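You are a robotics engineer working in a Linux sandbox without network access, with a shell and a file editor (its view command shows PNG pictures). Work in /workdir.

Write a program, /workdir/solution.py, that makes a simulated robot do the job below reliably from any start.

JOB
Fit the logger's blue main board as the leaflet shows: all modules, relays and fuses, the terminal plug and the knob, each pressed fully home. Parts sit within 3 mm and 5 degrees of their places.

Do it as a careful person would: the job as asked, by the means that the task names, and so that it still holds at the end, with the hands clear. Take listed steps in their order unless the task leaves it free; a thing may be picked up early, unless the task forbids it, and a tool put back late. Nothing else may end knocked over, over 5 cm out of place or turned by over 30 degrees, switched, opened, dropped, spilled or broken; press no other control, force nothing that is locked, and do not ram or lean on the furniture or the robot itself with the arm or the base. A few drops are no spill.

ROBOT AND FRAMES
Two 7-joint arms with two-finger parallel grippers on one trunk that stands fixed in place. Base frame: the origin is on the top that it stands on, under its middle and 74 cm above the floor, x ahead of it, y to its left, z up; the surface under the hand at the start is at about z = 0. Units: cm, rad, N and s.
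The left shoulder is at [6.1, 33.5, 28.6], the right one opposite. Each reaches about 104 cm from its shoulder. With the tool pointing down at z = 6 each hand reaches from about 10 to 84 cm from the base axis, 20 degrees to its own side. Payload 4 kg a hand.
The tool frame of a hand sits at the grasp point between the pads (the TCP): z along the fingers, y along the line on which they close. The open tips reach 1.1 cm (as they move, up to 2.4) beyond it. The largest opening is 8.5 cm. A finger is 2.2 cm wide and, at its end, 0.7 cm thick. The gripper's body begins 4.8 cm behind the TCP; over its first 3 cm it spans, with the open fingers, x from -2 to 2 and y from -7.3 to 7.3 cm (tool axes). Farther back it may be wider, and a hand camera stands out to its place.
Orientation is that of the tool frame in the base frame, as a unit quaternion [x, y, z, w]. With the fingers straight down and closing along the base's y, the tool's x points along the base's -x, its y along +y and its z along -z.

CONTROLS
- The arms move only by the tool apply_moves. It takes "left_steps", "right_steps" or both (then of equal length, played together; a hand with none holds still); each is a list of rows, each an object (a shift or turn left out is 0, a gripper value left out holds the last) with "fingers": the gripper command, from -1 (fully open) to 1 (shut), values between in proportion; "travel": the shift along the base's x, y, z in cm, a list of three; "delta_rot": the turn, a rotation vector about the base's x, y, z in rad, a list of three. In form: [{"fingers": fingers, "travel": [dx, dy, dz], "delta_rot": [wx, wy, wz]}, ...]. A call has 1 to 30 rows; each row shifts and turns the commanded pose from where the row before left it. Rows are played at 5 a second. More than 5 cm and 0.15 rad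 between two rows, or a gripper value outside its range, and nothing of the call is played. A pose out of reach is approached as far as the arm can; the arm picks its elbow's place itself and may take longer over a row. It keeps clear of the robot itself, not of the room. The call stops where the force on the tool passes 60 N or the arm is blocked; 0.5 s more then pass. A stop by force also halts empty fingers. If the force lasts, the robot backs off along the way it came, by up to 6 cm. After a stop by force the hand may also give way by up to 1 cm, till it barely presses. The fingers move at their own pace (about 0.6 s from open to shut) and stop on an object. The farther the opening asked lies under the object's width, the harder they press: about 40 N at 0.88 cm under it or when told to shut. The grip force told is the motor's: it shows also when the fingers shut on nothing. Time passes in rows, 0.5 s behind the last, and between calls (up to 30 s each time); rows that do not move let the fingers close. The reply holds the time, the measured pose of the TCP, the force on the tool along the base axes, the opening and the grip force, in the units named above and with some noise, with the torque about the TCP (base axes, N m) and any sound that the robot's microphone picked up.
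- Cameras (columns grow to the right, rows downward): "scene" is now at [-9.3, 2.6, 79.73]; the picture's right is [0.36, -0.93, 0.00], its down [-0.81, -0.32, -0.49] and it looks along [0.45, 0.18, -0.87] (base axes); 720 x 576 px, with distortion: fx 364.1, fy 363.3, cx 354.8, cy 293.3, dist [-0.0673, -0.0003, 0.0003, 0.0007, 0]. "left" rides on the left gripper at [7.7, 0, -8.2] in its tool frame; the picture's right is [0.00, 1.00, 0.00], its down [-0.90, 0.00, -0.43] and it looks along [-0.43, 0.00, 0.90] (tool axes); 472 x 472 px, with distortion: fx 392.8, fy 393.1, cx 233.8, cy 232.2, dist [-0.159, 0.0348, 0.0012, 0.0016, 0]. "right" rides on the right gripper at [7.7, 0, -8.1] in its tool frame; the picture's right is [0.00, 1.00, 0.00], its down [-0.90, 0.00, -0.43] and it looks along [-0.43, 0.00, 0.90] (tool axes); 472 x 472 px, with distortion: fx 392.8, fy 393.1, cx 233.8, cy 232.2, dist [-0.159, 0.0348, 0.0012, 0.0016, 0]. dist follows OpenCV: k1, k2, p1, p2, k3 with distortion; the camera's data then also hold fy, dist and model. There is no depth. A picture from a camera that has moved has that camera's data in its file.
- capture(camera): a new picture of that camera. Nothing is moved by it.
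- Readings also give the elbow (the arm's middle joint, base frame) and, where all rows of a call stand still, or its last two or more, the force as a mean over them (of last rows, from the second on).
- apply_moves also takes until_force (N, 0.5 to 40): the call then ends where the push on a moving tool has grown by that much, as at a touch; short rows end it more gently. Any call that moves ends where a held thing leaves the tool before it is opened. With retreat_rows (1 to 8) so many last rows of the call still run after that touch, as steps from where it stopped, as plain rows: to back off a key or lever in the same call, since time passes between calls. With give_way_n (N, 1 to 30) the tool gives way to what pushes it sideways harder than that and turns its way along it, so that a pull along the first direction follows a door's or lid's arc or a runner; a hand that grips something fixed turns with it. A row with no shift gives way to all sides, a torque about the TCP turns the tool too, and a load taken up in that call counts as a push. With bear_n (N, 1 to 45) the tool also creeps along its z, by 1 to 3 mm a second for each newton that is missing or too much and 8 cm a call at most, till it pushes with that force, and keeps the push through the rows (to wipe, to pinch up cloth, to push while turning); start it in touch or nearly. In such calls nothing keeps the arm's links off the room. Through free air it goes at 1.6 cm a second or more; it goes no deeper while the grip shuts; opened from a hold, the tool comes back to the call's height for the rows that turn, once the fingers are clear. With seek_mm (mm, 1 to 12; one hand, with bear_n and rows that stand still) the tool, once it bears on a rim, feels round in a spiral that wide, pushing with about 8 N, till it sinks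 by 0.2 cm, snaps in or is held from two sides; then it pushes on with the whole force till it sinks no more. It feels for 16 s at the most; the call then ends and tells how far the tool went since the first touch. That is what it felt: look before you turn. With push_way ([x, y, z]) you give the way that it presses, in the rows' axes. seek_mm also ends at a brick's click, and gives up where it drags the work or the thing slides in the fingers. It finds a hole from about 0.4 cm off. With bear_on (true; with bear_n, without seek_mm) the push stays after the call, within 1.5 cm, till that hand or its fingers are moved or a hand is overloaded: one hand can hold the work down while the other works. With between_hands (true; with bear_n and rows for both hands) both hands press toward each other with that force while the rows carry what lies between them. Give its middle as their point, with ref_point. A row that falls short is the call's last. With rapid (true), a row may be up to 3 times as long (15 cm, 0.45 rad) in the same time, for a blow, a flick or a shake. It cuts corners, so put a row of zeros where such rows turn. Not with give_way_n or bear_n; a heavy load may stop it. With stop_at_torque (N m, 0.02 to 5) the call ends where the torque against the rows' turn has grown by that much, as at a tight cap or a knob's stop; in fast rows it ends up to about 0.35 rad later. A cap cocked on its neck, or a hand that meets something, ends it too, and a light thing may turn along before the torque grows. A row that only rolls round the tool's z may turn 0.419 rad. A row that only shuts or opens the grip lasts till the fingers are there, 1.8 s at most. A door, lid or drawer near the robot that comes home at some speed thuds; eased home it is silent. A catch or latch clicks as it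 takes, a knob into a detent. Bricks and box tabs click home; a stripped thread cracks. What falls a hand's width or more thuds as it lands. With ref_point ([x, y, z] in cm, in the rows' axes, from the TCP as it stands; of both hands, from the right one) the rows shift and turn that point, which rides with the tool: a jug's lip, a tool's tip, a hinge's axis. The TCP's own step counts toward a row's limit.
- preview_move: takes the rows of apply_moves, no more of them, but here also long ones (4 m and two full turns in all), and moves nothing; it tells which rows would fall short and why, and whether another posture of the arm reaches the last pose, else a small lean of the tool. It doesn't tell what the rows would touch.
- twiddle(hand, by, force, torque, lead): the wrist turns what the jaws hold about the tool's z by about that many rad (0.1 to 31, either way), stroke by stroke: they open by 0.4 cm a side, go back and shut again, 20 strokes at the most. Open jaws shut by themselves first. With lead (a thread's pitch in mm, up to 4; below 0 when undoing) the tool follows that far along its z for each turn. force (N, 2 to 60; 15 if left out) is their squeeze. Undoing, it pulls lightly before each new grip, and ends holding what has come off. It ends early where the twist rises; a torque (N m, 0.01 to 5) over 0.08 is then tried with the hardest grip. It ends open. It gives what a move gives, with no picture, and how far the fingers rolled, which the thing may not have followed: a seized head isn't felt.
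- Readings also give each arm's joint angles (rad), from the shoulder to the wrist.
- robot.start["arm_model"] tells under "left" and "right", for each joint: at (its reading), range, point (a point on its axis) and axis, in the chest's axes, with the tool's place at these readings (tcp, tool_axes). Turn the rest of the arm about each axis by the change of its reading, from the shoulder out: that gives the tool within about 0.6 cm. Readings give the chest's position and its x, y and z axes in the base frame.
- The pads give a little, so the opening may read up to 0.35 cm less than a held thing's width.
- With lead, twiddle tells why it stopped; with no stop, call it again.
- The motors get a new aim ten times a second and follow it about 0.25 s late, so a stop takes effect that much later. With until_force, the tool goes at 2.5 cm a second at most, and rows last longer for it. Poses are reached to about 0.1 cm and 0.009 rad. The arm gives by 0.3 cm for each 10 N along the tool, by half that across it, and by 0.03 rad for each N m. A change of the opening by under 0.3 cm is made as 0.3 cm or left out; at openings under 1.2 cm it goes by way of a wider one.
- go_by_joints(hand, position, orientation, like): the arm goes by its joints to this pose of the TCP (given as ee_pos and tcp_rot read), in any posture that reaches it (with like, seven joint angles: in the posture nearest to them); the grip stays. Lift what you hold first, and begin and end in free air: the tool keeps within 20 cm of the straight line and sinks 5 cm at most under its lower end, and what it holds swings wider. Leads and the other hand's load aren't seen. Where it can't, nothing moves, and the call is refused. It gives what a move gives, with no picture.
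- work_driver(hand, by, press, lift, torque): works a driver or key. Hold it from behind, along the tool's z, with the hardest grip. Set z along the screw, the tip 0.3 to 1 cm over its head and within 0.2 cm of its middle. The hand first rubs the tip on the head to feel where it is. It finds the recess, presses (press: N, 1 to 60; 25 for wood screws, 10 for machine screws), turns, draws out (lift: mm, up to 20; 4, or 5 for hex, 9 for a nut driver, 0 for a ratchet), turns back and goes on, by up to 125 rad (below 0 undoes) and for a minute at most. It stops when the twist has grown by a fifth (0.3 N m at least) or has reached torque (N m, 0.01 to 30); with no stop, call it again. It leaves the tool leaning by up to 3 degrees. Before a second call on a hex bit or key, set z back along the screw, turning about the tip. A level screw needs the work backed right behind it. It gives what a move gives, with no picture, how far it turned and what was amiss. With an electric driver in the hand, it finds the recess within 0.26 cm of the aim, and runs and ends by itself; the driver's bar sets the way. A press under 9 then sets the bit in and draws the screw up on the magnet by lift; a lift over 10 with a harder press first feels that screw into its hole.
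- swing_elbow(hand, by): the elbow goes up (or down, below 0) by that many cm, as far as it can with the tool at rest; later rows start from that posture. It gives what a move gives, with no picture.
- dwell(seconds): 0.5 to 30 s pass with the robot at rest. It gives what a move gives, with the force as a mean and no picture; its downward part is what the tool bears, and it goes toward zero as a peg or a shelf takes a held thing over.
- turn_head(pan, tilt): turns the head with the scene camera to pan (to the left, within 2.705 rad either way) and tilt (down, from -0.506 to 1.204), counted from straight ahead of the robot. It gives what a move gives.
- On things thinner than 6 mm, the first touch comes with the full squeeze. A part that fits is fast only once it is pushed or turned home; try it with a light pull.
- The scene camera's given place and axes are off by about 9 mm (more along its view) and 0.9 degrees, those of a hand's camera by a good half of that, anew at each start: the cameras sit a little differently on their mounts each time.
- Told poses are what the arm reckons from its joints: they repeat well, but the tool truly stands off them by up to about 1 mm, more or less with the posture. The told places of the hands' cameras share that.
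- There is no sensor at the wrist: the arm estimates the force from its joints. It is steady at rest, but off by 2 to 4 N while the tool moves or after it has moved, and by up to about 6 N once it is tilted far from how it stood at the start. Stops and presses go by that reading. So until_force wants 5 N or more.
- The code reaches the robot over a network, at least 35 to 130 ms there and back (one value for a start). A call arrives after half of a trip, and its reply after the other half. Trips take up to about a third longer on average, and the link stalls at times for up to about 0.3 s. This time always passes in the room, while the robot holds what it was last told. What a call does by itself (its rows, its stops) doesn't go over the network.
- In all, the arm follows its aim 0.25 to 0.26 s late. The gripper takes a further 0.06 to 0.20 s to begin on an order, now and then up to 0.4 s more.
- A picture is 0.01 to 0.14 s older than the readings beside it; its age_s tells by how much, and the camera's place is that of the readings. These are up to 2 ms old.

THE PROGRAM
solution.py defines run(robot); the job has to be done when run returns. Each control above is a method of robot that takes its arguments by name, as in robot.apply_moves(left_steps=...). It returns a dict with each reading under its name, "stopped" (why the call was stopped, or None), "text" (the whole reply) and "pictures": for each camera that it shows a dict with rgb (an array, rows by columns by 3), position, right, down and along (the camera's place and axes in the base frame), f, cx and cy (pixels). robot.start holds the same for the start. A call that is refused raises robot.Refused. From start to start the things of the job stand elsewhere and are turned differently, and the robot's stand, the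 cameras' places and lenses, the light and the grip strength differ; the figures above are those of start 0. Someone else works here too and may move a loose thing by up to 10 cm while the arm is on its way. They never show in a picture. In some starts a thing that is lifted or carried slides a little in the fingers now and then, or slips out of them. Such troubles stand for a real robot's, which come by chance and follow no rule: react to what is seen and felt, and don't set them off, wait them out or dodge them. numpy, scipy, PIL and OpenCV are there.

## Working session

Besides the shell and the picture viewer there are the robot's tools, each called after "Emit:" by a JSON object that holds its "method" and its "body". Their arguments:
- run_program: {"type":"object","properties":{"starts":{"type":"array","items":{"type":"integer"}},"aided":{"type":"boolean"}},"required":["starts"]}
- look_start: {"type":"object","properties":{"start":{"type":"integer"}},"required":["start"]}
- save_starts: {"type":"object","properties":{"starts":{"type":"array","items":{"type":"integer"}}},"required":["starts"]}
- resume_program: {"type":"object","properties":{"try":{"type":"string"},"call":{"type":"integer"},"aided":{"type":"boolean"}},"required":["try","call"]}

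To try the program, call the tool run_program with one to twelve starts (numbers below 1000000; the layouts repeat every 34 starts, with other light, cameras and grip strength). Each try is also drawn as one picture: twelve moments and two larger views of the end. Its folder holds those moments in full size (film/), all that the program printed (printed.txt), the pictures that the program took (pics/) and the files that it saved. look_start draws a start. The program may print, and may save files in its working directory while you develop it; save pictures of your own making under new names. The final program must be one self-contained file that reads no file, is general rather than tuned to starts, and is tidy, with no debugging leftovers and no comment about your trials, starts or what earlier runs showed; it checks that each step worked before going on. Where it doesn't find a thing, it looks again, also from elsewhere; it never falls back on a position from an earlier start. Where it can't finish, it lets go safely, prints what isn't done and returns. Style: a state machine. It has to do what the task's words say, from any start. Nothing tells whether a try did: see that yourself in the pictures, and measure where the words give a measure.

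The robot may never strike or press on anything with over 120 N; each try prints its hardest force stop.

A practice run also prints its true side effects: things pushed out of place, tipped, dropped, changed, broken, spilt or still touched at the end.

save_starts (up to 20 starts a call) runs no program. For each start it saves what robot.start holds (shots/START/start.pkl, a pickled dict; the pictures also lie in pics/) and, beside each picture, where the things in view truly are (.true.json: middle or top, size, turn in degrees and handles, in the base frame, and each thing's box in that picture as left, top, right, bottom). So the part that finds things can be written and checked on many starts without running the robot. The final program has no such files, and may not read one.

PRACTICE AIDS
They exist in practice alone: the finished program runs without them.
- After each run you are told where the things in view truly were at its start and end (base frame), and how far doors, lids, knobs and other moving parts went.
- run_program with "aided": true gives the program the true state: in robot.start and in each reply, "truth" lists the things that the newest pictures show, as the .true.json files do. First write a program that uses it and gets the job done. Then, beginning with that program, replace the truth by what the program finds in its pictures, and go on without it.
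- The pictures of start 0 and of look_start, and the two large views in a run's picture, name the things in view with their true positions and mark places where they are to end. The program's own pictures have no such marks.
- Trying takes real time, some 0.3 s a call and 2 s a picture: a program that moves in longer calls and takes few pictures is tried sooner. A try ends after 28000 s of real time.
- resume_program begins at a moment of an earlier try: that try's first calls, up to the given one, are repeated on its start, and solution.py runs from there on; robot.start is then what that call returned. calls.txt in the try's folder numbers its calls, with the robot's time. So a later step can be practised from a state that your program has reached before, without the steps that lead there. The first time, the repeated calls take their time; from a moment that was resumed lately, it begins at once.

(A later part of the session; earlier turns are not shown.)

```bash
cd /workdir; cat src/30_vision.py src/35_search.py
```

```text
# ---------------------------------------------------------------------------- pictures and edge fitting

class Picture:
    """A picture with its camera; blind (boxes) and limbs (balls) hide what lies behind them."""

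    def __init__(self, data, mount=np.eye(4), gain=None, blind=Boxes(), limbs=()):
        axes = Rotation.from_matrix(np.array([data["right"], data["down"], data["along"]]).T).as_matrix()
        self.told = pose(axes, data["position"])
        self.pose = self.told @ mount
        self.focal = np.array([data["f"], data.get("fy", data["f"])])
        self.centre = np.array([data["cx"], data["cy"]])
        self.lens = np.array(data.get("dist", np.zeros(5)), float)
        self.blind, self.limbs = blind, limbs
        rgb = np.asarray(data["rgb"], np.float32)
        self.size = np.array(rgb.shape[1::-1])
        self.gain = self.balance(rgb, gain)
        self.rgb = rgb * self.gain
        self.smooth = cv2.GaussianBlur(self.rgb, (0, 0), 0.6)

    @staticmethod
    def balance(rgb, before):
        """Gains that give the mat its standard colour."""
        small = cv2.resize(rgb, None, fx=0.25, fy=0.25, interpolation=cv2.INTER_AREA).reshape(-1, 3) + 1
        green_red, green_blue = small[:, 1] / small[:, 0], small[:, 1] / small[:, 2]
        mat = (green_red > 1.15) & (green_red < 2.0) & (green_blue > 1.1) & (green_blue < 2.0) & (small[:, 1] > 35)
        if before is not None and mat.mean() < 0.12:
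            return before
        return PALETTE[0] / np.median(small[mat] if mat.any() else small, axis=0)

    def behind(self, *boxes):
        """The same picture with more of it hidden."""
        other = copy.copy(self)
        other.blind = Boxes.join([self.blind, *boxes])
        return other

    @property
    def eye(self):
        return self.pose[:3, 3]

    def project(self, points):
        local = (points - self.eye) @ self.pose[:3, :3]
        x, y = np.moveaxis(local[..., :2] / np.maximum(local[..., 2:], 0.5), -1, 0).clip(-1.5, 1.5)
        k1, k2, p1, p2, k3 = self.lens
        r = x * x + y * y
        radial = 1 + r * (k1 + r * (k2 + r * k3))
        bent = np.stack([x * radial + 2 * p1 * x * y + p2 * (r + 2 * x * x),
                         y * radial + 2 * p2 * x * y + p1 * (r + 2 * y * y)], -1)
        return np.where(local[..., 2:] > 0.5, bent * self.focal + self.centre, -1e3)

    def rays(self, pixels):
        bent = ((np.reshape(pixels, (-1, 1, 2)) - self.centre) / self.focal).astype(np.float64)
        if not len(bent):
            return np.empty((0, 3))
        flat = cv2.undistortPointsIter(bent, np.eye(3), self.lens, None, None, (cv2.TERM_CRITERIA_COUNT, 12, 0))
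        return np.c_[flat[:, 0], np.ones(len(flat))] @ self.pose[:3, :3].T

    def on_plane(self, pixels, height=0.0):
        rays = self.rays(pixels)
        return self.eye + rays * ((height - self.eye[2]) / np.minimum(rays[:, 2:], -1e-3))

    def inside(self, pixels, border=0):
        return ((pixels >= border) & (pixels <= self.size - 1 - border)).all(-1)

    def scale(self, point):
        """Pixels per cm at a point."""
        return self.focal[0] / np.linalg.norm(point - self.eye)

    def shows(self, points, border=4):
        points = np.reshape(points, (-1, 3))
        hidden = self.blind.entry(self.eye, points - self.eye).min(1, initial=np.inf) < 1
        return self.inside(self.project(points), border) & ~hidden

    def sample(self, pixels, image=None):
        """Values at a two-dimensional array of pixel places."""
        return cv2.remap(self.smooth if image is None else image, pixels.astype(np.float32), None,
                         cv2.INTER_CUBIC, borderMode=cv2.BORDER_REPLICATE)


def first_hits(boxes, eye, rays):
    """The box that each ray meets first (-1 for none) and the normal of the face there."""
    entry = boxes.entry(eye, rays)
    index = entry.argmin(1)
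    depth = entry[np.arange(len(rays)), index]
    hit = np.isfinite(depth)
    spot = eye + rays * np.where(hit, depth, 0)[:, None] - boxes.middle[index]
    local = np.einsum("ni,nij->nj", spot, boxes.axes[index])
    face = (np.abs(local) - boxes.half[index]).argmax(1)
    rows = np.arange(len(rays))
    normal = boxes.axes[index, :, face] * np.sign(local[rows, face])[:, None]
    return np.where(hit, index, -1), normal


def shaded(model, index, normal, backdrop):
    """The colours of a model's faces under light from above; index -1 stands for the backdrop."""
    paints = np.r_[model.paints, PAINTS.index(backdrop or "mat")]
    return PALETTE[paints[index]] * np.where(index < 0, 1, 0.5 + 0.5 * normal[:, 2].clip(-0.3, 1))[:, None]


@dataclass
class Edges:
    """Edge points of a model, and how far across each the picture shows its edge."""
    points: np.ndarray
    slope: np.ndarray
    offset: np.ndarray
    weight: np.ndarray
    index: np.ndarray


def measure_edges(picture, model, place, reach, backdrop="mat"):
    """Looks for the model's visible edges within reach (pixels) of where its place puts them."""
    points = carry(place, model.points)
    boxes = model.boxes.moved(place)
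    index = np.nonzero(picture.shows(points, reach + 3))[0]
    index = index[boxes.grown(-0.003).entry(picture.eye, points[index] - picture.eye).min(1) > 1]
    points = points[index]
    pixels = picture.project(points)
    jacobian = (picture.project(points[:, None] + 0.01 * np.eye(3)) - pixels[:, None]) / 0.01
    along = np.einsum("ni,nij->nj", model.ways[index] @ place[:3, :3].T, jacobian)
    keep = np.linalg.norm(along, axis=1) > 0.3 * picture.scale(carry(place, model.middle))
    along = unit(along)
    across = along[:, ::-1] * (1, -1)

    (box_a, normal_a), (box_b, normal_b) = (first_hits(boxes, picture.eye, picture.rays(pixels + side * across))
                                            for side in (-1.0, 1.0))
    expected = shaded(model, box_b, normal_b, backdrop) - shaded(model, box_a, normal_a, backdrop)
    outline = (box_a < 0) != (box_b < 0)
    contrast = np.linalg.norm(expected, axis=1) > 30
    keep &= contrast | outline | ((box_a >= 0) & ((normal_a * normal_b).sum(1) < 0.6))
    if not keep.any():
        return Edges(np.empty((0, 3)), np.empty((0, 3)), *np.empty((3, 0)))
    known = (contrast & ~(outline & (backdrop is None)))[keep]
    pixels, along, across, expected = pixels[keep], along[keep], across[keep], unit(expected[keep])

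    steps = np.arange(-reach - 1, reach + 1.01, 0.5)
    line = pixels[:, None] + steps[:, None] * across[:, None]
    profile = sum(picture.sample(line + shift * along[:, None]) for shift in (-1.0, 0.0, 1.0)) / 3
    change = profile[:, 2:] - profile[:, :-2]
    size = np.linalg.norm(change, axis=2)
    agreement = np.einsum("nsc,nc->ns", change, expected) / np.maximum(size, 1e-3)
    liking = np.where(known[:, None], np.clip(0.45 + agreement, 0.05, 1), 0.8)
    merit = np.minimum(size, 12 + 0.15 * size) * liking * np.exp(-(steps[1:-1] / reach) ** 2)
    peaks = (size[:, 1:-1] >= size[:, :-2]) & (size[:, 1:-1] > size[:, 2:])
    best = np.where(peaks, merit[:, 1:-1], 0).argmax(1) + 1
    rows = np.arange(len(best))
    before, top, after = (size[rows, best + k] for k in (-1, 0, 1))
    offset = steps[best + 1] + 0.25 * (after - before) / np.maximum(2 * top - before - after, 1e-3)
    weight = peaks[rows, best - 1] * np.clip((top - 2.5) / 8, 0, 1) * liking[rows, best]
    weight *= np.where(contrast[keep] | outline[keep], 1, 0.4)
    slope = np.einsum("nij,nj->ni", jacobian[keep], across)
    return Edges(points[keep], slope, np.where(weight > 0, offset, 0), weight, index[keep])


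@dataclass
class Fit:
    """A fitted pose; support is the share of the looked-for edge points that lie on an edge."""
    place: np.ndarray
    information: np.ndarray
    support: float
    count: int


def looseness(frame, shifts, turns):
    """The information matrix of a pose known to within these shifts and turns along a frame's axes."""
    axes = np.kron(np.eye(2), frame[:3, :3])
    return axes @ np.diag(np.r_[shifts, turns] ** -2.0) @ axes.T


def fit_pose(pictures, model, place, prior, reaches=(5, 3, 2, 2), backdrop="mat", anchor=None):
    """Moves a model onto its edges in the pictures; prior ties it to the anchor (else to where it began)."""
    anchor = place if anchor is None else anchor
    for reach in reaches:
        middle = carry(place, model.middle)
        found = [measure_edges(picture, model, place, reach, backdrop) for picture in pictures]
        points, slope, offset, weight = (np.concatenate([getattr(edges, name) for edges in found])
                                         for name in ("points", "slope", "offset", "weight"))
        rows = np.c_[slope, np.cross(points - middle, slope)]
        strayed, step = difference(place, anchor, middle), np.zeros(6)
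        for width in reach * np.array([1.0, 0.6, 0.35, 0.25, 0.25]):
            trust = weight / (1 + ((offset - rows @ step) / width) ** 2) ** 2
            information = rows.T @ (rows * trust[:, None])
            step = np.linalg.solve(information + prior, rows.T @ (offset * trust) - prior @ strayed)
        place = nudge(step, middle) @ place
    on_edge = (np.abs(offset - rows @ step) < 0.8) & (weight > 0.1)
    return Fit(place, information, on_edge.sum() / max(len(on_edge), 1), int(on_edge.sum()))


def calibrate(pictures, fits, board, board_prior):
    """The mount of a camera and the pose of the board that agree best with its fits in the pictures."""
    mount, anchor = np.eye(4), board
    mount_prior = looseness(np.eye(4), (0.8, 0.8, 1.5), (0.015, 0.015, 0.015))
    arm_noise = np.diag(np.r_[0.05, 0.05, 0.05, 0.002, 0.002, 0.002] ** 2)
    middle = carry(board, BOARD.middle)
    for _ in range(3):
        normal = np.block([[mount_prior, np.zeros((6, 6))], [np.zeros((6, 6)), board_prior]])
        pull = normal @ np.r_[difference(np.eye(4), mount), difference(anchor, board, middle)]
        for picture, fit in zip(pictures, fits):
            camera = picture.told @ mount
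            rows = np.c_[np.kron(np.eye(2), camera[:3, :3]), -np.eye(6)]
            rows[:3, 3:6] = np.cross(camera[:3, :3].T, middle - camera[:3, 3]).T
            weight = np.linalg.inv(np.linalg.inv(fit.information + np.eye(6)) + arm_noise)
            normal += rows.T @ weight @ rows
            pull += rows.T @ weight @ difference(board, camera @ inverse(picture.pose) @ fit.place, middle)
        step = np.linalg.solve(normal, pull)
        mount, board = mount @ nudge(step[:6]), nudge(step[6:], middle) @ board
    return mount, board
# ---------------------------------------------------------------------------- finding things by colour and shape

CODE_LOW, CODE_STEP, CODE_SHAPE = np.array([-1.7, -1.9, 2.0]), np.array([0.045, 0.045, 0.125]), (84, 80, 32)
TELLING = 3.0
BOX_RIM = np.array([p for p in itertools.product((-1, -0.5, 0, 0.5, 1), repeat=3) if np.sum(np.abs(p) == 1) >= 2])


def colour_codes(rgb):
    """Cells of a table over two hues and the brightness."""
    red, green, blue = np.moveaxis(np.maximum(rgb, 0) + 8, -1, 0)
    place = np.log(np.stack([red / green, blue / green, (red + green + blue) / 3], -1))
    cells = np.rint((place - CODE_LOW) / CODE_STEP).astype(int)
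    return np.ravel_multi_index(tuple(np.moveaxis(cells, -1, 0)), CODE_SHAPE, mode="clip")


@lru_cache(None)
def misfit_table(paint):
    """How badly each colour suits a paint that may lie in shade, catch light from the mat or shine."""
    if PAINTS[paint] == "mat":
        looks = [(0.5, 1.5, [0], [0], 0.0), (0.25, 2.0, [0, 6], [0, 0.5], 0.7), (0.04, 0.25, [0], [0, 0.5, 1], 2.0)]
    else:
        brightest = 2.3 if PAINTS[paint] == "steel" else 1.35
        looks = [(0.3, brightest, [0, 5, 10], [0, 0.5], 0.0), (0.1, 2.3, [0, 10, 20, 35], [0, 0.5, 1], 1.5)]
    table = np.full(CODE_SHAPE, 6.0, np.float32)
    for darkest, brightest, hazes, tints, rarity in looks:
        free = np.ones(CODE_SHAPE, bool)
        shades = np.geomspace(darkest, brightest, 60)[:, None] * PALETTE[paint]
        for haze, tint in itertools.product(hazes, tints):
            free.flat[colour_codes(shades * (1 - tint * np.array([0.16, 0, 0.18])) + haze)] = False
        table = np.minimum(table, 0.5 * distance_transform_edt(free, 0.5) ** 2 + rarity)
    return table.astype(np.float32).ravel()


def paint_boxes(image, picture, boxes, values):
    """Draws boxes in their order."""
    rims = boxes.middle[:, None] + (BOX_RIM * boxes.half[:, None]) @ boxes.axes.transpose(0, 2, 1)
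    for pixels, value in zip(picture.project(rims), np.broadcast_to(values, len(boxes))):
        pixels = pixels[pixels[:, 0] > -999]
        if len(pixels) > 2:
            cv2.fillConvexPoly(image, cv2.convexHull(np.rint(pixels * 8).astype(np.int32)), int(value), shift=3)


def paint_balls(image, picture, balls, value):
    for ball in balls:
        way = ball[:3] - picture.eye
        if np.linalg.norm(way) > 1.05 * ball[3] and unit(way) @ picture.pose[:3, 2] > 0.2:
            ring = np.array([level(angle) for angle in np.arange(12) * np.pi / 6]) @ lifting(unit(way))
            pixels = picture.project(ball[:3] + ring * ball[3] * 1.1)
            cv2.fillConvexPoly(image, cv2.convexHull(np.rint(pixels[pixels[:, 0] > -999]).astype(np.int32)), value)


def lookup(picture, image, points):
    """An image's values where points show in the picture, and 0 for points outside it."""
    pixels = np.rint(picture.project(points)).astype(int)
    column, row = np.moveaxis(np.clip(pixels, 0, picture.size - 1), -1, 0)
    return image[row, column] * picture.inside(pixels)


def widened(mask, pixels):
    return cv2.dilate(mask.astype(np.uint8), np.ones((2 * int(pixels) + 1,) * 2, np.uint8)) > 0


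class Evidence:
    """Pixel by pixel, how much better a paint explains a picture than the mat and the known things do."""

    def __init__(self, picture, seen, known=()):
        self.picture, self.seen, self.codes, self.maps = picture, seen, colour_codes(picture.smooth), {}
        labels = np.zeros(seen.shape, np.uint8)
        if known:
            boxes = Boxes.join(thing.kind.model.boxes.moved(thing.place) for thing in known)
            paints = np.concatenate([thing.kind.model.paints for thing in known])
            order = np.argsort(boxes.corners()[:, :, 2].max(1), kind="stable")
            paint_boxes(labels, picture, boxes[order], paints[order])
        self.backdrop = np.full(seen.shape, 6.0, np.float32)
        for paint in np.unique(labels):
            there = widened(labels == paint, 2 + 0.15 * picture.scale(picture.on_plane(picture.centre)[0]))
            self.backdrop[there] = np.minimum(self.backdrop[there], misfit_table(paint)[self.codes[there]])
        self.strange = np.clip(self.backdrop - 2.5, 0, TELLING) * seen

    def of(self, paint):
        if paint not in self.maps:
            self.maps[paint] = np.clip(self.backdrop - misfit_table(paint)[self.codes], -TELLING, TELLING) * self.seen
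        return self.maps[paint]

    def of_any(self, paints):
        return np.max([self.of(paint) for paint in paints], axis=0).clip(0)

    def seeds(self, kind, height, count):
        """Where the colours of a kind gather: points at a height."""
        picture = self.picture
        blur = 0.3 * kind.model.radius * picture.scale(picture.on_plane(picture.centre, height)[0])
        heat = cv2.GaussianBlur(self.of_any(kind.telling), (0, 0), max(blur, 1.0))
        for _ in range(count):
            _, top, _, pixel = cv2.minMaxLoc(heat)
            if top < 0.5:
                return
            cv2.circle(heat, pixel, int(3.5 * blur) + 2, 0, -1)
            yield picture.on_plane(np.array(pixel, float), height)[0]

    def judge(self, kind, place):
        """The evidence that a thing at this place explains (cm2), and how well it fills its outline and no more."""
        model, picture = kind.model, self.picture
        middle = carry(place, model.middle)
        scale = picture.scale(middle)
        reach = 1.3 * (model.radius + 0.7) * scale
        step = max(1, int(reach / 45))
        steps = np.arange(-reach, reach, step)
        pixels = np.rint(picture.project(middle) + np.stack(np.meshgrid(steps, steps), -1)).astype(int)
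        entry = model.boxes.moved(place).entry(picture.eye, picture.rays(pixels))
        inside = np.isfinite(entry.min(1)).reshape(pixels.shape[:2])
        paints = model.paints[entry.argmin(1)].reshape(inside.shape)
        at = tuple(np.moveaxis(np.clip(pixels, 0, picture.size - 1)[..., ::-1], -1, 0))
        seen = picture.inside(pixels) & self.seen[at]
        if not (inside & seen).any():
            return Verdict(0.0, -1.0, 0.0)
        gain = sum(self.of(paint)[at][inside & seen & (paints == paint)].sum() for paint in np.unique(model.paints))
        ring = widened(inside, 0.6 * scale / step + 2) & ~widened(inside, 0.15 * scale / step + 1)
        spill = np.where(seen, self.strange[at], 0.5)[ring].mean()
        return Verdict(gain * (step / scale) ** 2, (gain / (inside & seen).sum() - 2 * spill) / TELLING,
                       seen[inside].mean())


@dataclass
class Verdict:
    gain: float
    quality: float
    in_view: float


class Patch:
    """The evidence round a point on a coarse grid, against which a model is tried in many rotations."""

    def __init__(self, evidence, model, point, cells, slack):
        self.picture, self.model, self.point = evidence.picture, model, point
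        self.step = max(1.0, model.radius * self.picture.scale(point) / cells)
        self.centre, self.paints = self.picture.project(point), np.unique(model.paints)
        self.rays = self.picture.rays(self.grid(int(1.25 * cells)))
        self.shifts = self.grid(slack).reshape(-1, 2)
        area, side = self.grid(int(1.25 * cells) + slack).astype(np.float32), 2 * int(1.25 * cells) + 1
        maps = np.stack([cv2.remap(cv2.blur(evidence.of(paint), (int(self.step / 2) * 2 + 1,) * 2), area, None,
                                   cv2.INTER_LINEAR) for paint in self.paints], -1)
        self.windows = np.lib.stride_tricks.sliding_window_view(maps, (side, side), (0, 1)).reshape(len(self.shifts), -1)

    def grid(self, count):
        steps = np.arange(-count, count + 1) * self.step
        return self.centre + np.stack(np.meshgrid(steps, steps), -1)

    def match(self, rotations):
        """For each rotation the best score and the ray on which the model's middle then lies."""
        stencils = []
        for rotation in rotations:
            entry = self.model.boxes.moved(self.model.placed(rotation, self.point)).entry(self.picture.eye, self.rays)
            paints = np.where(np.isfinite(entry.min(1)), self.model.paints[entry.argmin(1)], -1)
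            stencils.append((paints == self.paints[:, None]).ravel())
        scores = np.array(stencils, np.float32) @ self.windows.T * (self.step / self.picture.scale(self.point)) ** 2
        return scores.max(1), unit(self.picture.rays(self.shifts[scores.argmax(1)]))


def crossing(eyes, rays):
    """The point nearest to several lines of sight."""
    across = np.eye(3) - rays[:, :, None] * rays[:, None]
    return np.linalg.solve(across.sum(0), np.einsum("nij,nj->i", across, eyes))


def guesses(views, model, ups, point, count):
    """Likely poses near a point: lying on the table if there is one view, anywhere if there are more."""
    eyes = np.array([view.picture.eye for view in views])

    def best(patches, rotations):
        scores, rays = zip(*(patch.match(rotations) for patch in patches))
        scores, rays = np.sum(scores, 0), np.array(rays)
        for index in np.argsort(-scores):
            if len(views) > 1:
                yield model.placed(rotations[index], crossing(eyes, rays[:, index]))
            else:
                height, ray = carry(model.laid(rotations[index], 0, 0), model.middle)[2], rays[0, index]
                yield model.laid(rotations[index], *(eyes[0] + ray * (height - eyes[0, 2]) / ray[2])[:2])

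    rotations = [turn(EZ * yaw) @ lifting(up) for up in ups for yaw in np.arange(20) * np.pi / 10]
    chosen = []
    for place in best([Patch(view, model, point, 11, 9) for view in views], rotations):
        if all(np.trace(place[:3, :3] @ other[:3, :3].T) < 2.7 for other in chosen):
            chosen.append(place)
        if len(chosen) == count:
            break
    axes = np.eye(3) if len(views) > 1 else [EZ]
    for place in chosen:
        for angle in (0.13, 0.08, 0.04) if len(views) > 1 else (0.11, 0.04):
            patches = [Patch(view, model, carry(place, model.middle), 18, 4) for view in views]
            place = next(best(patches, [turn(np.dot(signs, axes) * angle) @ place[:3, :3]
                                        for signs in itertools.product((0, -1, 1), repeat=len(axes))]))
        yield place


ON_TABLE = looseness(np.eye(4), (0.5, 0.5, 0.01), (0.001, 0.001, 0.2))
ANYWHERE = looseness(np.eye(4), (0.4, 0.4, 0.4), (0.2, 0.2, 0.2))
ALL_SIDES = np.array([level(2.4 * k) * np.sqrt(1 - z * z) + z * EZ for k, z in enumerate(np.linspace(-0.98, 0.98, 50))])


@dataclass
class Sighting:
    kind: Kind
    fit: Fit
    gain: float
    quality: float

    @property
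    def place(self):
        return self.fit.place

    @property
    def merit(self):
        return self.gain * (0.5 + self.fit.support)

    @property
    def score(self):
        """How well colours and edges agree with the model, up to 1."""
        return min((self.quality + self.fit.support) / 2, self.quality + 0.25)


def examine(views, kind, place, prior, reach=0.25, backdrop="mat"):
    """Fits a kind of thing near a place and judges the outcome."""
    pictures = [view.picture for view in views]
    widest = max(3.0, reach * pictures[0].scale(place[:3, 3]))
    fit = fit_pose(pictures, kind.model, place, prior, (widest, 0.6 * widest + 0.8, 2.5, 2), backdrop)
    verdicts = [view.judge(kind, fit.place) for view in views]
    whole = max(verdict.in_view for verdict in verdicts) > 0.6
    quality = np.average([verdict.quality for verdict in verdicts], weights=[v.in_view + 1e-6 for v in verdicts])
    return Sighting(kind, fit, sum(verdict.gain for verdict in verdicts), quality if whole else -1.0)


def search(views, kind, point, prior, reach=0.25):
    """The best sighting of a kind near a point, resting on the table (one view) or in any pose (more views)."""
    ups, count = (kind.sides, 4) if len(views) == 1 else ([*kind.sides, *ALL_SIDES], 6)
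    found = [examine(views, kind, place, prior, reach) for place in guesses(views, kind.model, ups, point, count)]
    return max(found, key=lambda seen: seen.merit)


def fit_held(picture, kind, tool, place):
    """Fits a part between the pads, where it may have slid and swung."""
    steady = looseness(tool, (0.04, 0.06, 0.04), (0.01, 0.02, 0.01))
    fit = fit_pose([picture], kind.model, place, steady, (6, 4, 3, 2), None)
    return fit


def differing(model, places, eye, cells=48):
    """Points round a model, the area that each stands for, and the paints seen there for each of its places."""
    middle = carry(places[0], model.middle)
    steps = np.linspace(-model.radius, model.radius, cells)
    points = middle + np.stack(np.meshgrid(steps, steps, [0]), -1).reshape(-1, 3) @ lifting(unit(eye - middle))
    entries = [model.boxes.moved(place).entry(eye, points - eye) for place in places]
    paints = [np.where(np.isfinite(entry.min(1)), model.paints[entry.argmin(1)], -1) for entry in entries]
    return points, (steps[1] - steps[0]) ** 2, paints


def telling_apart(kind, place, eye):
    """How different a thing and its double look from a point."""
    _, area, (own, other) = differing(kind.model, (place, place @ kind.double), eye)
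    return area * np.linalg.norm(PALETTE[own.clip(0)] - PALETTE[other.clip(0)], axis=1).clip(0, 120).sum() / 120


def preference(view, model, places):
    """How much better a view's colours suit the first of two places than the second, where they differ (cm2)."""
    picture = view.picture
    points, area, paints = differing(model, places, picture.eye, 120)
    telling = (paints[0] != paints[1]) & lookup(picture, view.seen, points) & picture.shows(points)
    codes, backdrop = (lookup(picture, image, points[telling]) for image in (view.codes, view.backdrop))
    misfits = [np.array([misfit_table(paint)[code] if paint >= 0 else behind
                         for paint, code, behind in zip(shown[telling], codes, backdrop)]) for shown in paints]
    return area * np.clip(misfits[1] - misfits[0], -TELLING, TELLING).sum()
```

```bash
cd /workdir; cat src/40_arm.py src/45_room.py
```

```text
# ---------------------------------------------------------------------------- arms and routes

FULL_OPENING = 8.5
JOINT_MARGIN = 0.07
SWIVELS = np.linspace(-1.5, 1.5, 13)


def tip_reach(width):
    """How far the finger tips stand beyond the TCP at this opening."""
    return np.sqrt(5.715 ** 2 - (width / 2 - 0.6) ** 2) - 3.3


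def finger_boxes(width, widest=None):
    """Pads and their backs in the tool frame; with widest, all that they sweep up to that opening."""
    inner, outer = width / 2, (widest or width) / 2
    tip, root = tip_reach(width), tip_reach(2 * outer) - 3.75
    return Boxes.of([(-x, x, side * (inner + y0), side * (outer + y1), root, tip - short)
                     for x, y0, y1, short in ((1.1, 0, 0.65, 0), (0.75, 0.65, 1.25, 0.65))
                     for side in (-1, 1)])


def body_boxes(width):
    """The rest of the gripper with its cameras, in the tool frame."""
    half, root = width / 2, tip_reach(width) - 3.75
    knuckle = 6.2 + 0.17 * width
    return Boxes.of([(-1.45, 1.45, side * (half - 0.1), side * (half + 1.6), -5.0, root) for side in (-1, 1)]
                    + [(-1.4, 1.4, -half - 3.4, half + 3.4, -5.0, root - 0.6),
                       (-2.0, 2.0, -knuckle, knuckle, -9.6, -4.8),
                       (-3.8, 3.8, -3.8, 3.8, -17.0, -9.8),
                       (-5.7, -3.0, -1.6, 1.6, -12.2, -8.1),
                       (5.6, 10.0, -1.6, 1.6, -12.0, -8.0),
                       (3.0, 7.6, -4.7, 4.7, -17.2, -13.6)])


def hand_boxes(width, margin, finger_margin=None, widest=None):
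    fingers = finger_boxes(width, widest).grown(margin if finger_margin is None else finger_margin)
    return Boxes.join([fingers, body_boxes(widest or width).grown(margin)])


def ball_chain(a, b, radius, count):
    return [(*(np.add(a, np.subtract(b, a) * k)), radius) for k in np.linspace(0, 1, count)]


MAST = Boxes.join([drum("black", 0, 0, 10.2, 0, 4.2)[1],
                   Boxes.of([(-3.5, 3.5, -3.5, 3.5, 0, 9), (-11.4, 8.4, -2.9, 2.9, 7.6, 10.9)]),
                   Boxes.of([(-2.1, 2.1, -2.1, 2.1, z, z + 11) for z in range(0, 66, 11)])
                   .moved(pose(turn(EY * -0.253), (0, 0, 10)))])
HEAD = (-14, 0, 80, 9.0)

# Balls that cover an arm: (joint, next joint, share of the way between them, radius).
LIMBS = np.array([(1, 3, 0.0, 6.2)] + [(1, 3, k, 5.2) for k in np.linspace(0.14, 0.86, 6)]
                 + [(3, 5, 0.0, 6.4)] + [(3, 5, k, 4.6) for k in np.linspace(0.17, 0.83, 5)]
                 + [(5, 7, 0.0, 5.2), (5, 7, 0.16, 4.8), (5, 7, 0.3, 4.2), (5, 7, 0.42, 4.0)])
UPPER_ARM, WRIST = slice(0, 5), slice(12, None)


class Chain:
    """Kinematics of one arm; all methods work on many postures at once."""

    def __init__(self, model, chest):
        points = np.vstack([model["point"], model["tcp"]]) + chest
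        axes, tool = np.array(model["axis"]), np.array(model["tool_axes"]).T
        for i, angle in enumerate(model["at"]):
            back = turn(-unit(axes[i]) * angle)
            points[i + 1:] = (points[i + 1:] - points[i]) @ back.T + points[i]
            axes[i + 1:], tool = axes[i + 1:] @ back.T, back @ tool
        self.points, self.axes, self.tool = points, np.round(axes), np.round(tool)
        self.low, self.high = np.array(model["range"]).T
        self.shoulder = np.r_[points[0, :2], points[1, 2]]
        self.upper, self.fore, self.hand = np.diff(points[[1, 3, 5, 7], 2])
        self.column = np.array(ball_chain(self.shoulder * (1, 1, 0), self.shoulder - 7 * EZ, 4.9, 8))

    def forward(self, q):
        """Joint places (the last is the TCP), joint axes and tool poses."""
        q = np.atleast_2d(q)
        rotation = np.tile(np.eye(3), (len(q), 1, 1))
        places, axes = np.empty((len(q), 8, 3)), np.empty((len(q), 7, 3))
        places[:, 0] = self.points[0]
        for i, axis in enumerate(self.axes):
            k, angle = np.cross(np.eye(3), axis), q[:, i, None, None]
            axes[:, i] = rotation @ axis
            rotation = rotation @ (np.eye(3) + np.sin(angle) * k + (1 - np.cos(angle)) * (k @ k))
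            places[:, i + 1] = places[:, i] + rotation @ (self.points[i + 1] - self.points[i])
        tools = np.tile(np.eye(4), (len(q), 1, 1))
        tools[:, :3, :3], tools[:, :3, 3] = rotation @ self.tool, places[:, 7]
        return places, axes, tools

    def tool_pose(self, q):
        return self.forward(q)[2][0]

    def balls(self, places):
        a, b = places[:, LIMBS[:, 0].astype(int)], places[:, LIMBS[:, 1].astype(int)]
        return a + (b - a) * LIMBS[:, 2:3]

    def slack(self, q):
        return np.minimum(q - self.low, self.high - q).min(-1) - JOINT_MARGIN

    def refine(self, q, target, rounds=3):
        """Moves postures onto tool poses by the least change; tells which of them arrive."""
        q = np.array(q, float, ndmin=2)
        for left in range(rounds, -1, -1):
            places, axes, tools = self.forward(q)
            swing = turn_vector(target[..., :3, :3] @ tools[:, :3, :3].transpose(0, 2, 1))
            error = np.hstack([target[..., :3, 3] - places[:, 7], 30 * swing])
            if left:
                rows = np.concatenate([np.cross(axes, places[:, 7:] - places[:, :7]), 30 * axes], 2)
                square = rows.transpose(0, 2, 1) @ rows + np.eye(6)
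                q += (rows @ np.linalg.solve(square, error[:, :, None]))[:, :, 0]
        return q, (np.linalg.norm(error, axis=1) < 0.1) & (self.slack(q) > 0)

    def postures(self, target):
        """Postures that put the tool at a pose, over elbow swivels and both kinds of shoulder and wrist."""
        wrist = target[:3, 3] - target[:3, 2] * self.hand - self.shoulder
        span = np.linalg.norm(wrist)
        bend = np.arccos(np.clip((span ** 2 - self.upper ** 2 - self.fore ** 2)
                                 / (2 * self.upper * self.fore), -1, 1))
        if not 0.25 < bend < self.high[3] - JOINT_MARGIN:
            return np.empty((0, 7))
        line = wrist / span
        along = (self.upper ** 2 - self.fore ** 2 + span ** 2) / (2 * span)
        up = unit(EZ - line * line[2])
        circle = np.outer(np.cos(SWIVELS), up) + np.outer(np.sin(SWIVELS), np.cross(line, up))
        elbow = line * along + np.sqrt(self.upper ** 2 - along ** 2) * circle
        upper, fore = unit(elbow), unit(wrist - elbow)
        hinge = unit(np.cross(upper, fore))
        shoulder_turn = np.stack([np.cross(hinge, upper), hinge, upper], 2)
        wrist_turn = np.stack([np.cross(hinge, fore), hinge, fore], 1) @ target[:3, :3] @ self.tool.T

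        def angles(m, sign):
            return np.c_[np.arctan2(sign * m[:, 1, 2], sign * m[:, 0, 2]),
                         sign * np.arccos(np.clip(m[:, 2, 2], -1, 1)),
                         np.arctan2(sign * m[:, 2, 1], -sign * m[:, 2, 0])]

        q = np.vstack([np.c_[angles(shoulder_turn, a), np.full(len(SWIVELS), bend), angles(wrist_turn, b)]
                       for a in (1, -1) for b in (1, -1)]) * self.axes.sum(1)
        q, arrived = self.refine(q, target)
        return q[arrived]

    def strain(self, q):
        """How awkward postures are: low elbow, joints near their ends, twisted or straight wrist."""
        elbow = self.forward(q)[0][:, 3, 2]
        return ((self.shoulder[2] + self.upper - elbow) * 0.04 + 4 * np.maximum(0.2 - self.slack(q), 0)
                + 0.6 * np.maximum(np.abs(q[:, 4]) - 1.6, 0) + 4 * np.maximum(0.35 - np.abs(q[:, 5]), 0)
                + 2 * np.maximum(0.6 - q[:, 3], 0))


class Space:
    """What one arm has to keep clear of: boxes for the room, balls for the rest of the robot."""

    ARM_MARGIN, BODY_MARGIN = 1.2, 0.8

    def __init__(self, chain, boxes, balls):
        self.chain, self.boxes = chain, boxes
        self.balls = np.vstack([balls, HEAD])
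        self.large = boxes[boxes.corners()[:, :, 2].max(1) > 6]

    def hand_gap(self, tools, shape, enough=1.0):
        """For each tool pose, how far boxes in the tool frame stay from everything (at most enough)."""
        tools = np.reshape(tools, (-1, 4, 4))
        rotations, origins = tools[:, :3, :3], tools[:, :3, 3]
        gap = self.boxes.clearance(tools, shape, enough)
        balls = np.vstack([self.balls, self.chain.column])
        local = (balls[:, :3] - origins[:, None]) @ rotations
        which, ball = np.nonzero(np.linalg.norm(local + 8 * EZ, axis=2) < 16 + balls[:, 3])
        if len(which):
            np.minimum.at(gap, which, shape.distance(local[which, ball]).min(1) - balls[ball, 3] - self.BODY_MARGIN)
        return gap

    def arm_gap(self, q, shape):
        """For each posture, how far the links stay from everything, and the hand from its own arm."""
        places, _, tools = self.chain.forward(q)
        middles, radii = self.chain.balls(places), LIMBS[:, 3]
        moving = middles[:, 2:]
        room = np.minimum(self.large.distance(moving.reshape(-1, 3)).min(1, initial=np.inf).reshape(len(places), -1),
                          moving[:, :, 2] - 3)
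        gaps = [room - radii[2:] - self.ARM_MARGIN]
        for mine, size, theirs, other in ((middles, radii, self.balls[None, :, :3], self.balls[:, 3]),
                                          (middles[:, WRIST], radii[WRIST], self.chain.column[None, :, :3], 4.9),
                                          (middles[:, WRIST], radii[WRIST], middles[:, UPPER_ARM], radii[UPPER_ARM])):
            square = ((mine ** 2).sum(2)[:, :, None] + (theirs ** 2).sum(2)[:, None]
                      - 2 * mine @ theirs.transpose(0, 2, 1))
            gaps.append((np.sqrt(np.abs(square)) - other).min(2) - size - self.ARM_MARGIN)
        local = (middles[:, UPPER_ARM] - places[:, 7:]) @ tools[:, :3, :3]
        gaps.append(shape.distance(local.reshape(-1, 3)).min(1).reshape(len(places), -1)
                    - radii[UPPER_ARM] - self.BODY_MARGIN)
        return np.hstack(gaps).min(1)

    def gap(self, q, shape):
        """For each posture, the least gap of hand and links (at most 1)."""
        return np.minimum(self.arm_gap(q, shape) + 0.7, self.hand_gap(self.chain.forward(q)[2], shape))

    def postures(self, tools, shape):
        """Postures at the first tool pose from which the arm can pass on to the others, with their strain."""
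        first = self.chain.postures(tools[0])
        q, cost = first, np.zeros(len(first))
        for index, tool in enumerate(tools):
            if not len(q):
                break
            good = np.ones(len(q), bool)
            if index:
                after, good = self.chain.refine(q, tool)
                q, good = after, good & (np.abs(after - q).max(1) < 0.7)
            gap = self.arm_gap(q, shape)
            good &= gap > 0
            cost = np.maximum(cost, self.chain.strain(q) + 0.3 * np.maximum(3 - gap, 0))
            first, q, cost = first[good], q[good], cost[good]
        return first, cost


def between(a, b, step):
    count = int(np.ceil(np.abs(b - a).max() / step)) + 1
    return np.linspace(a, b, max(count, 2))


class Router:
    """Finds joint waypoints from one posture to another that keep the hand between a floor and a ceiling."""

    ROOM = 0.8

    def __init__(self, space, shape, start, goal, floor, ceiling=np.inf):
        self.space, self.chain, self.shape, self.floor, self.ceiling = space, space.chain, shape, floor, ceiling
        self.ends = np.array([start, goal])
        self.wanting = np.maximum(self.ROOM + 0.1 - space.gap(self.ends, shape), 0)
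        self.end_heights = shape.bottoms(self.chain.forward(self.ends)[2])
        self.random = np.random.default_rng(0)

    def passable(self, q):
        """Postures need height and room all round, but near either end no more than that end has."""
        away = np.abs(q[:, None] - self.ends).max(2)
        needed = self.ROOM - (self.wanting * (1.3 - away / (0.2 + 0.1 * self.wanting)).clip(0, 1)).max(1)
        floor = np.minimum(self.floor, (self.end_heights - 1 + 5 * away).min(1))
        heights = self.shape.bottoms(self.chain.forward(q)[2])
        return (self.space.gap(q, self.shape) > needed) & (floor < heights) & (heights < self.ceiling)

    def clear(self, a, b):
        line = between(a, b, 0.03)[1:]
        return self.passable(line[len(line) // 2 % 6::6]).all() and self.passable(line).all() \
            if len(line) > 6 else self.passable(line).all()

    def route(self, patience=400):
        """The waypoints after the start, or None."""
        start, goal = self.ends
        path = [start, goal] if self.clear(start, goal) else self.arch(start, goal) or self.grow(start, goal, patience)
        return path and self.shorten(path)[1:]

    def arch(self, start, goal):
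        """Lets the tool travel straight, rising on the way only as far as it has to."""
        line = between(start, goal, 0.2)
        line = np.linspace(start, goal, max(len(line), 7))
        share = np.linspace(0, 1, len(line))[:, None]
        tools = self.chain.forward(line)[2]
        straight = tools[0, :3, 3] + share * (tools[-1, :3, 3] - tools[0, :3, 3])
        for height in (0, 2, 5, 10, 20, 32):
            tools[:, :3, 3] = straight + height * EZ * np.minimum(4 * np.minimum(share, 1 - share), 1)
            q, arrived = self.chain.refine(line, tools, 6)
            path = [start, *q[1:-1][arrived[1:-1]], goal]
            if self.passable(np.array(path[1:])).all() and all(self.clear(*leg) for leg in zip(path, path[1:])):
                return path
        return None

    def grow(self, start, goal, patience):
        """Two random trees that grow toward each other."""
        trees = [([start], [None]), ([goal], [None])]
        for round_ in range(patience):
            spread = 0.3 + 1.2 * round_ / patience
            aim = start + self.random.random(7) * (goal - start) + self.random.normal(0, spread, 7)
            aim = np.clip(aim, self.chain.low + 2 * JOINT_MARGIN, self.chain.high - 2 * JOINT_MARGIN)
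            tip = self.extend(trees[round_ % 2], aim, 0.6)
            if tip is not None:
                other = self.extend(trees[1 - round_ % 2], tip, np.inf)
                if other is not None and np.allclose(tip, other):
                    return self.branch(trees[0])[::-1] + self.branch(trees[1])[1:]
        return None

    def extend(self, tree, aim, longest):
        nodes, parents = tree
        nearest = int(np.linalg.norm(np.array(nodes) - aim, axis=1).argmin())
        way = aim - nodes[nearest]
        line = between(nodes[nearest], nodes[nearest] + way * min(1, longest / max(np.abs(way).max(), 1e-9)), 0.04)[1:]
        done = 0
        while done < len(line):
            good = np.logical_and.accumulate(self.passable(line[done:done + 16]))
            done += good.sum()
            if not good.all():
                break
        if done < min(3, len(line)):
            return None
        nodes.append(line[done - 1])
        parents.append(nearest)
        return nodes[-1]

    @staticmethod
    def branch(tree):
        nodes, parents = tree
        index, out = len(nodes) - 1, []
        while index is not None:
            out.append(nodes[index])
            index = parents[index]
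        return out

    def shorten(self, path):
        out, at = [path[0]], 0
        while at < len(path) - 1:
            at = next((k for k in range(len(path) - 1, at + 1, -1) if self.clear(path[at], path[k])), at + 1)
            out.append(path[at])
        return out


def arm_balls(chain, q):
    """Balls that cover a whole arm with its hand."""
    places, _, tools = chain.forward(q)
    return np.vstack([np.c_[chain.balls(places)[0], LIMBS[:, 3]], chain.column,
                      [(*carry(tools[0], (2, 0, -10)), 10.5), (*carry(tools[0], (0, 0, -2)), 7.0)]])


def parked(space):
    """A posture high up and out of the other arm's way, or None."""
    chain = space.chain
    q = np.array([(swing, lean, 0, bend, 0, 1.5, 0) for swing in np.linspace(-1.2, 1.2, 13)
                  for lean in (0.12, 0.3) for bend in (0.5, 0.8)])
    tools, shape = chain.forward(q)[2], hand_boxes(FULL_OPENING, 3.0)
    outward = (tools[:, 1, 3] - chain.shoulder[1]) * np.sign(chain.shoulder[1])
    cost = np.abs(outward - 25) + 30 * q[:, 1] - 5 * q[:, 3] + 10 * np.maximum(2 - space.arm_gap(q, shape), 0)
    good = space.gap(q, shape) > 0.7
    return q[good][cost[good].argmin()] if good.any() else None
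# ---------------------------------------------------------------------------- the room, from the head camera

CELLS = np.stack(np.meshgrid(np.arange(-60.0, 131), np.arange(-115.0, 116), [0.0], indexing="ij"), -1)[:, :, 0]
LEAFLET_FACE = pose(turn(EX * 0.95), (0, -9.65, 0))
LEAFLET = Boxes.of([(-21, 21, 0, 33, -17, 0)]).moved(LEAFLET_FACE)


def mat_mask(picture):
    return misfit_table(PAINTS.index("mat"))[colour_codes(picture.smooth)] < 1.8


class Table:
    """The rectangle of the mat."""

    def __init__(self, pictures):
        self.pictures = pictures
        mat = np.any([lookup(picture, mat_mask(picture), CELLS) for picture in pictures], axis=0)
        mat = cv2.morphologyEx(mat.astype(np.uint8), cv2.MORPH_OPEN, np.ones((3, 3), np.uint8))
        _, labels, stats, _ = cv2.connectedComponentsWithStats(mat)
        mat = (mat > 0) & (stats[labels, cv2.CC_STAT_AREA] > 120)
        (x, y), size, angle = cv2.minAreaRect(CELLS[mat][:, :2].astype(np.float32))
        self.place, self.half = flat_pose(x, y, np.radians(angle)), np.array(size) / 2 + 0.5

    def inset(self, points):
        """How far inside the table's edges points lie."""
        return (self.half - np.abs(carry(inverse(self.place), points)[..., :2])).min(-1)

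    def mask(self, picture, border):
        """The pixels that show the table top."""
        steps = np.stack(np.meshgrid(*(np.arange(2, size, 4.0) for size in picture.size)), -1)
        inset = self.inset(picture.on_plane(steps)).reshape(steps.shape[:2])
        return cv2.resize(inset.clip(-20, 20), tuple(picture.size.tolist())) > border

    def walls(self, leaflet):
        """Each edge counts as a wall, but for the front; a coloured top beyond an edge puts its wall farther off."""
        spans = []
        for quarter in range(4):
            frame = self.place @ flat_pose(0, 0, quarter * np.pi / 2)
            edge, length = np.roll(self.half, quarter)
            if leaflet is not None and frame[:3, 0] @ leaflet[:3, 1] < -0.7:
                continue
            beyond = carry(frame, [(edge + x, y * length, 0) for x in (10, 14, 18) for y in np.linspace(-0.9, 0.9, 20)])
            tinted = np.any([lookup(picture, np.ptp(picture.smooth, axis=2) > 0.35 * picture.smooth.max(2), beyond)
                             for picture in self.pictures], axis=0)
            edge += 20 * (tinted.mean() > 0.3)
            spans.append(Boxes.of([(edge - 0.5, edge + 50, -200, 200, 0, 200)]).moved(frame))
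        return Boxes.join(spans)


def find_leaflet(picture, seen, table, board, before=None):
    """The pose, facing the board, in which the leaflet best covers what is not mat; else the pose before."""
    cover = np.where(mat_mask(picture), -1.0, 1.0).astype(np.float32) * seen
    across, up = np.linspace(-19.5, 19.5, 9), np.linspace(1.5, 31.5, 7)
    face = carry(LEAFLET_FACE, [(x, y, 0) for x in across for y in up])

    def scores(places, gap):
        blurred = cv2.GaussianBlur(cover, (0, 0), 2.5 * gap)
        inner, outer = (carry(LEAFLET_FACE, [(x, side, 0) for x in across]
                              + [(x * (21 - side), y, 0) for x in (-1, 1) for y in up]) for side in (gap, -gap))
        points, signs = np.vstack([face, inner, outer]), np.repeat((1, 1.5, -1.5), (len(face), len(inner), len(outer)))
        placed = points @ turn(places[:, 2:] * EZ).transpose(0, 2, 1) + places[:, None] * (1, 1, 0)
        return lookup(picture, blurred, placed) @ signs

    if before is None:
        spots = CELLS[::4, ::4][table.inset(CELLS[::4, ::4]) > 6]
        spots = spots[lookup(picture, cover, spots + 13 * EZ) >= 0]
        facing = heading((spots - board[:3, 3]).T) - np.pi / 2
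        places = np.vstack([np.c_[spots[:, :2], facing + yaw] for yaw in np.linspace(-1.2, 1.2, 13)])
    else:
        old = np.array([(*before[:2, 3], heading(before[:3, 0]))])
        places = old + list(itertools.product(np.arange(-12, 13, 3), np.arange(-12, 13, 3), (-0.2, 0, 0.2)))
    steps = np.array(list(itertools.product((0, -1, 1), repeat=3))) * (1, 1, 0.05)
    for size, keep in ((2.5, 12), (2.0, 8), (1.5, 6), (1.0, 4), (1.0, 2), (0.5, 1), (0.5, 1), (0.3, 1)):
        best = places[np.argsort(-scores(places, max(size, 0.6)))[:keep]]
        places = (best[:, None] + size * steps).reshape(-1, 3)
    needed = 30 if before is None else max(30, scores(old, 1.0)[0] + 20)
    return flat_pose(*best[0]) if scores(best, 1.0)[0] > needed else before
```

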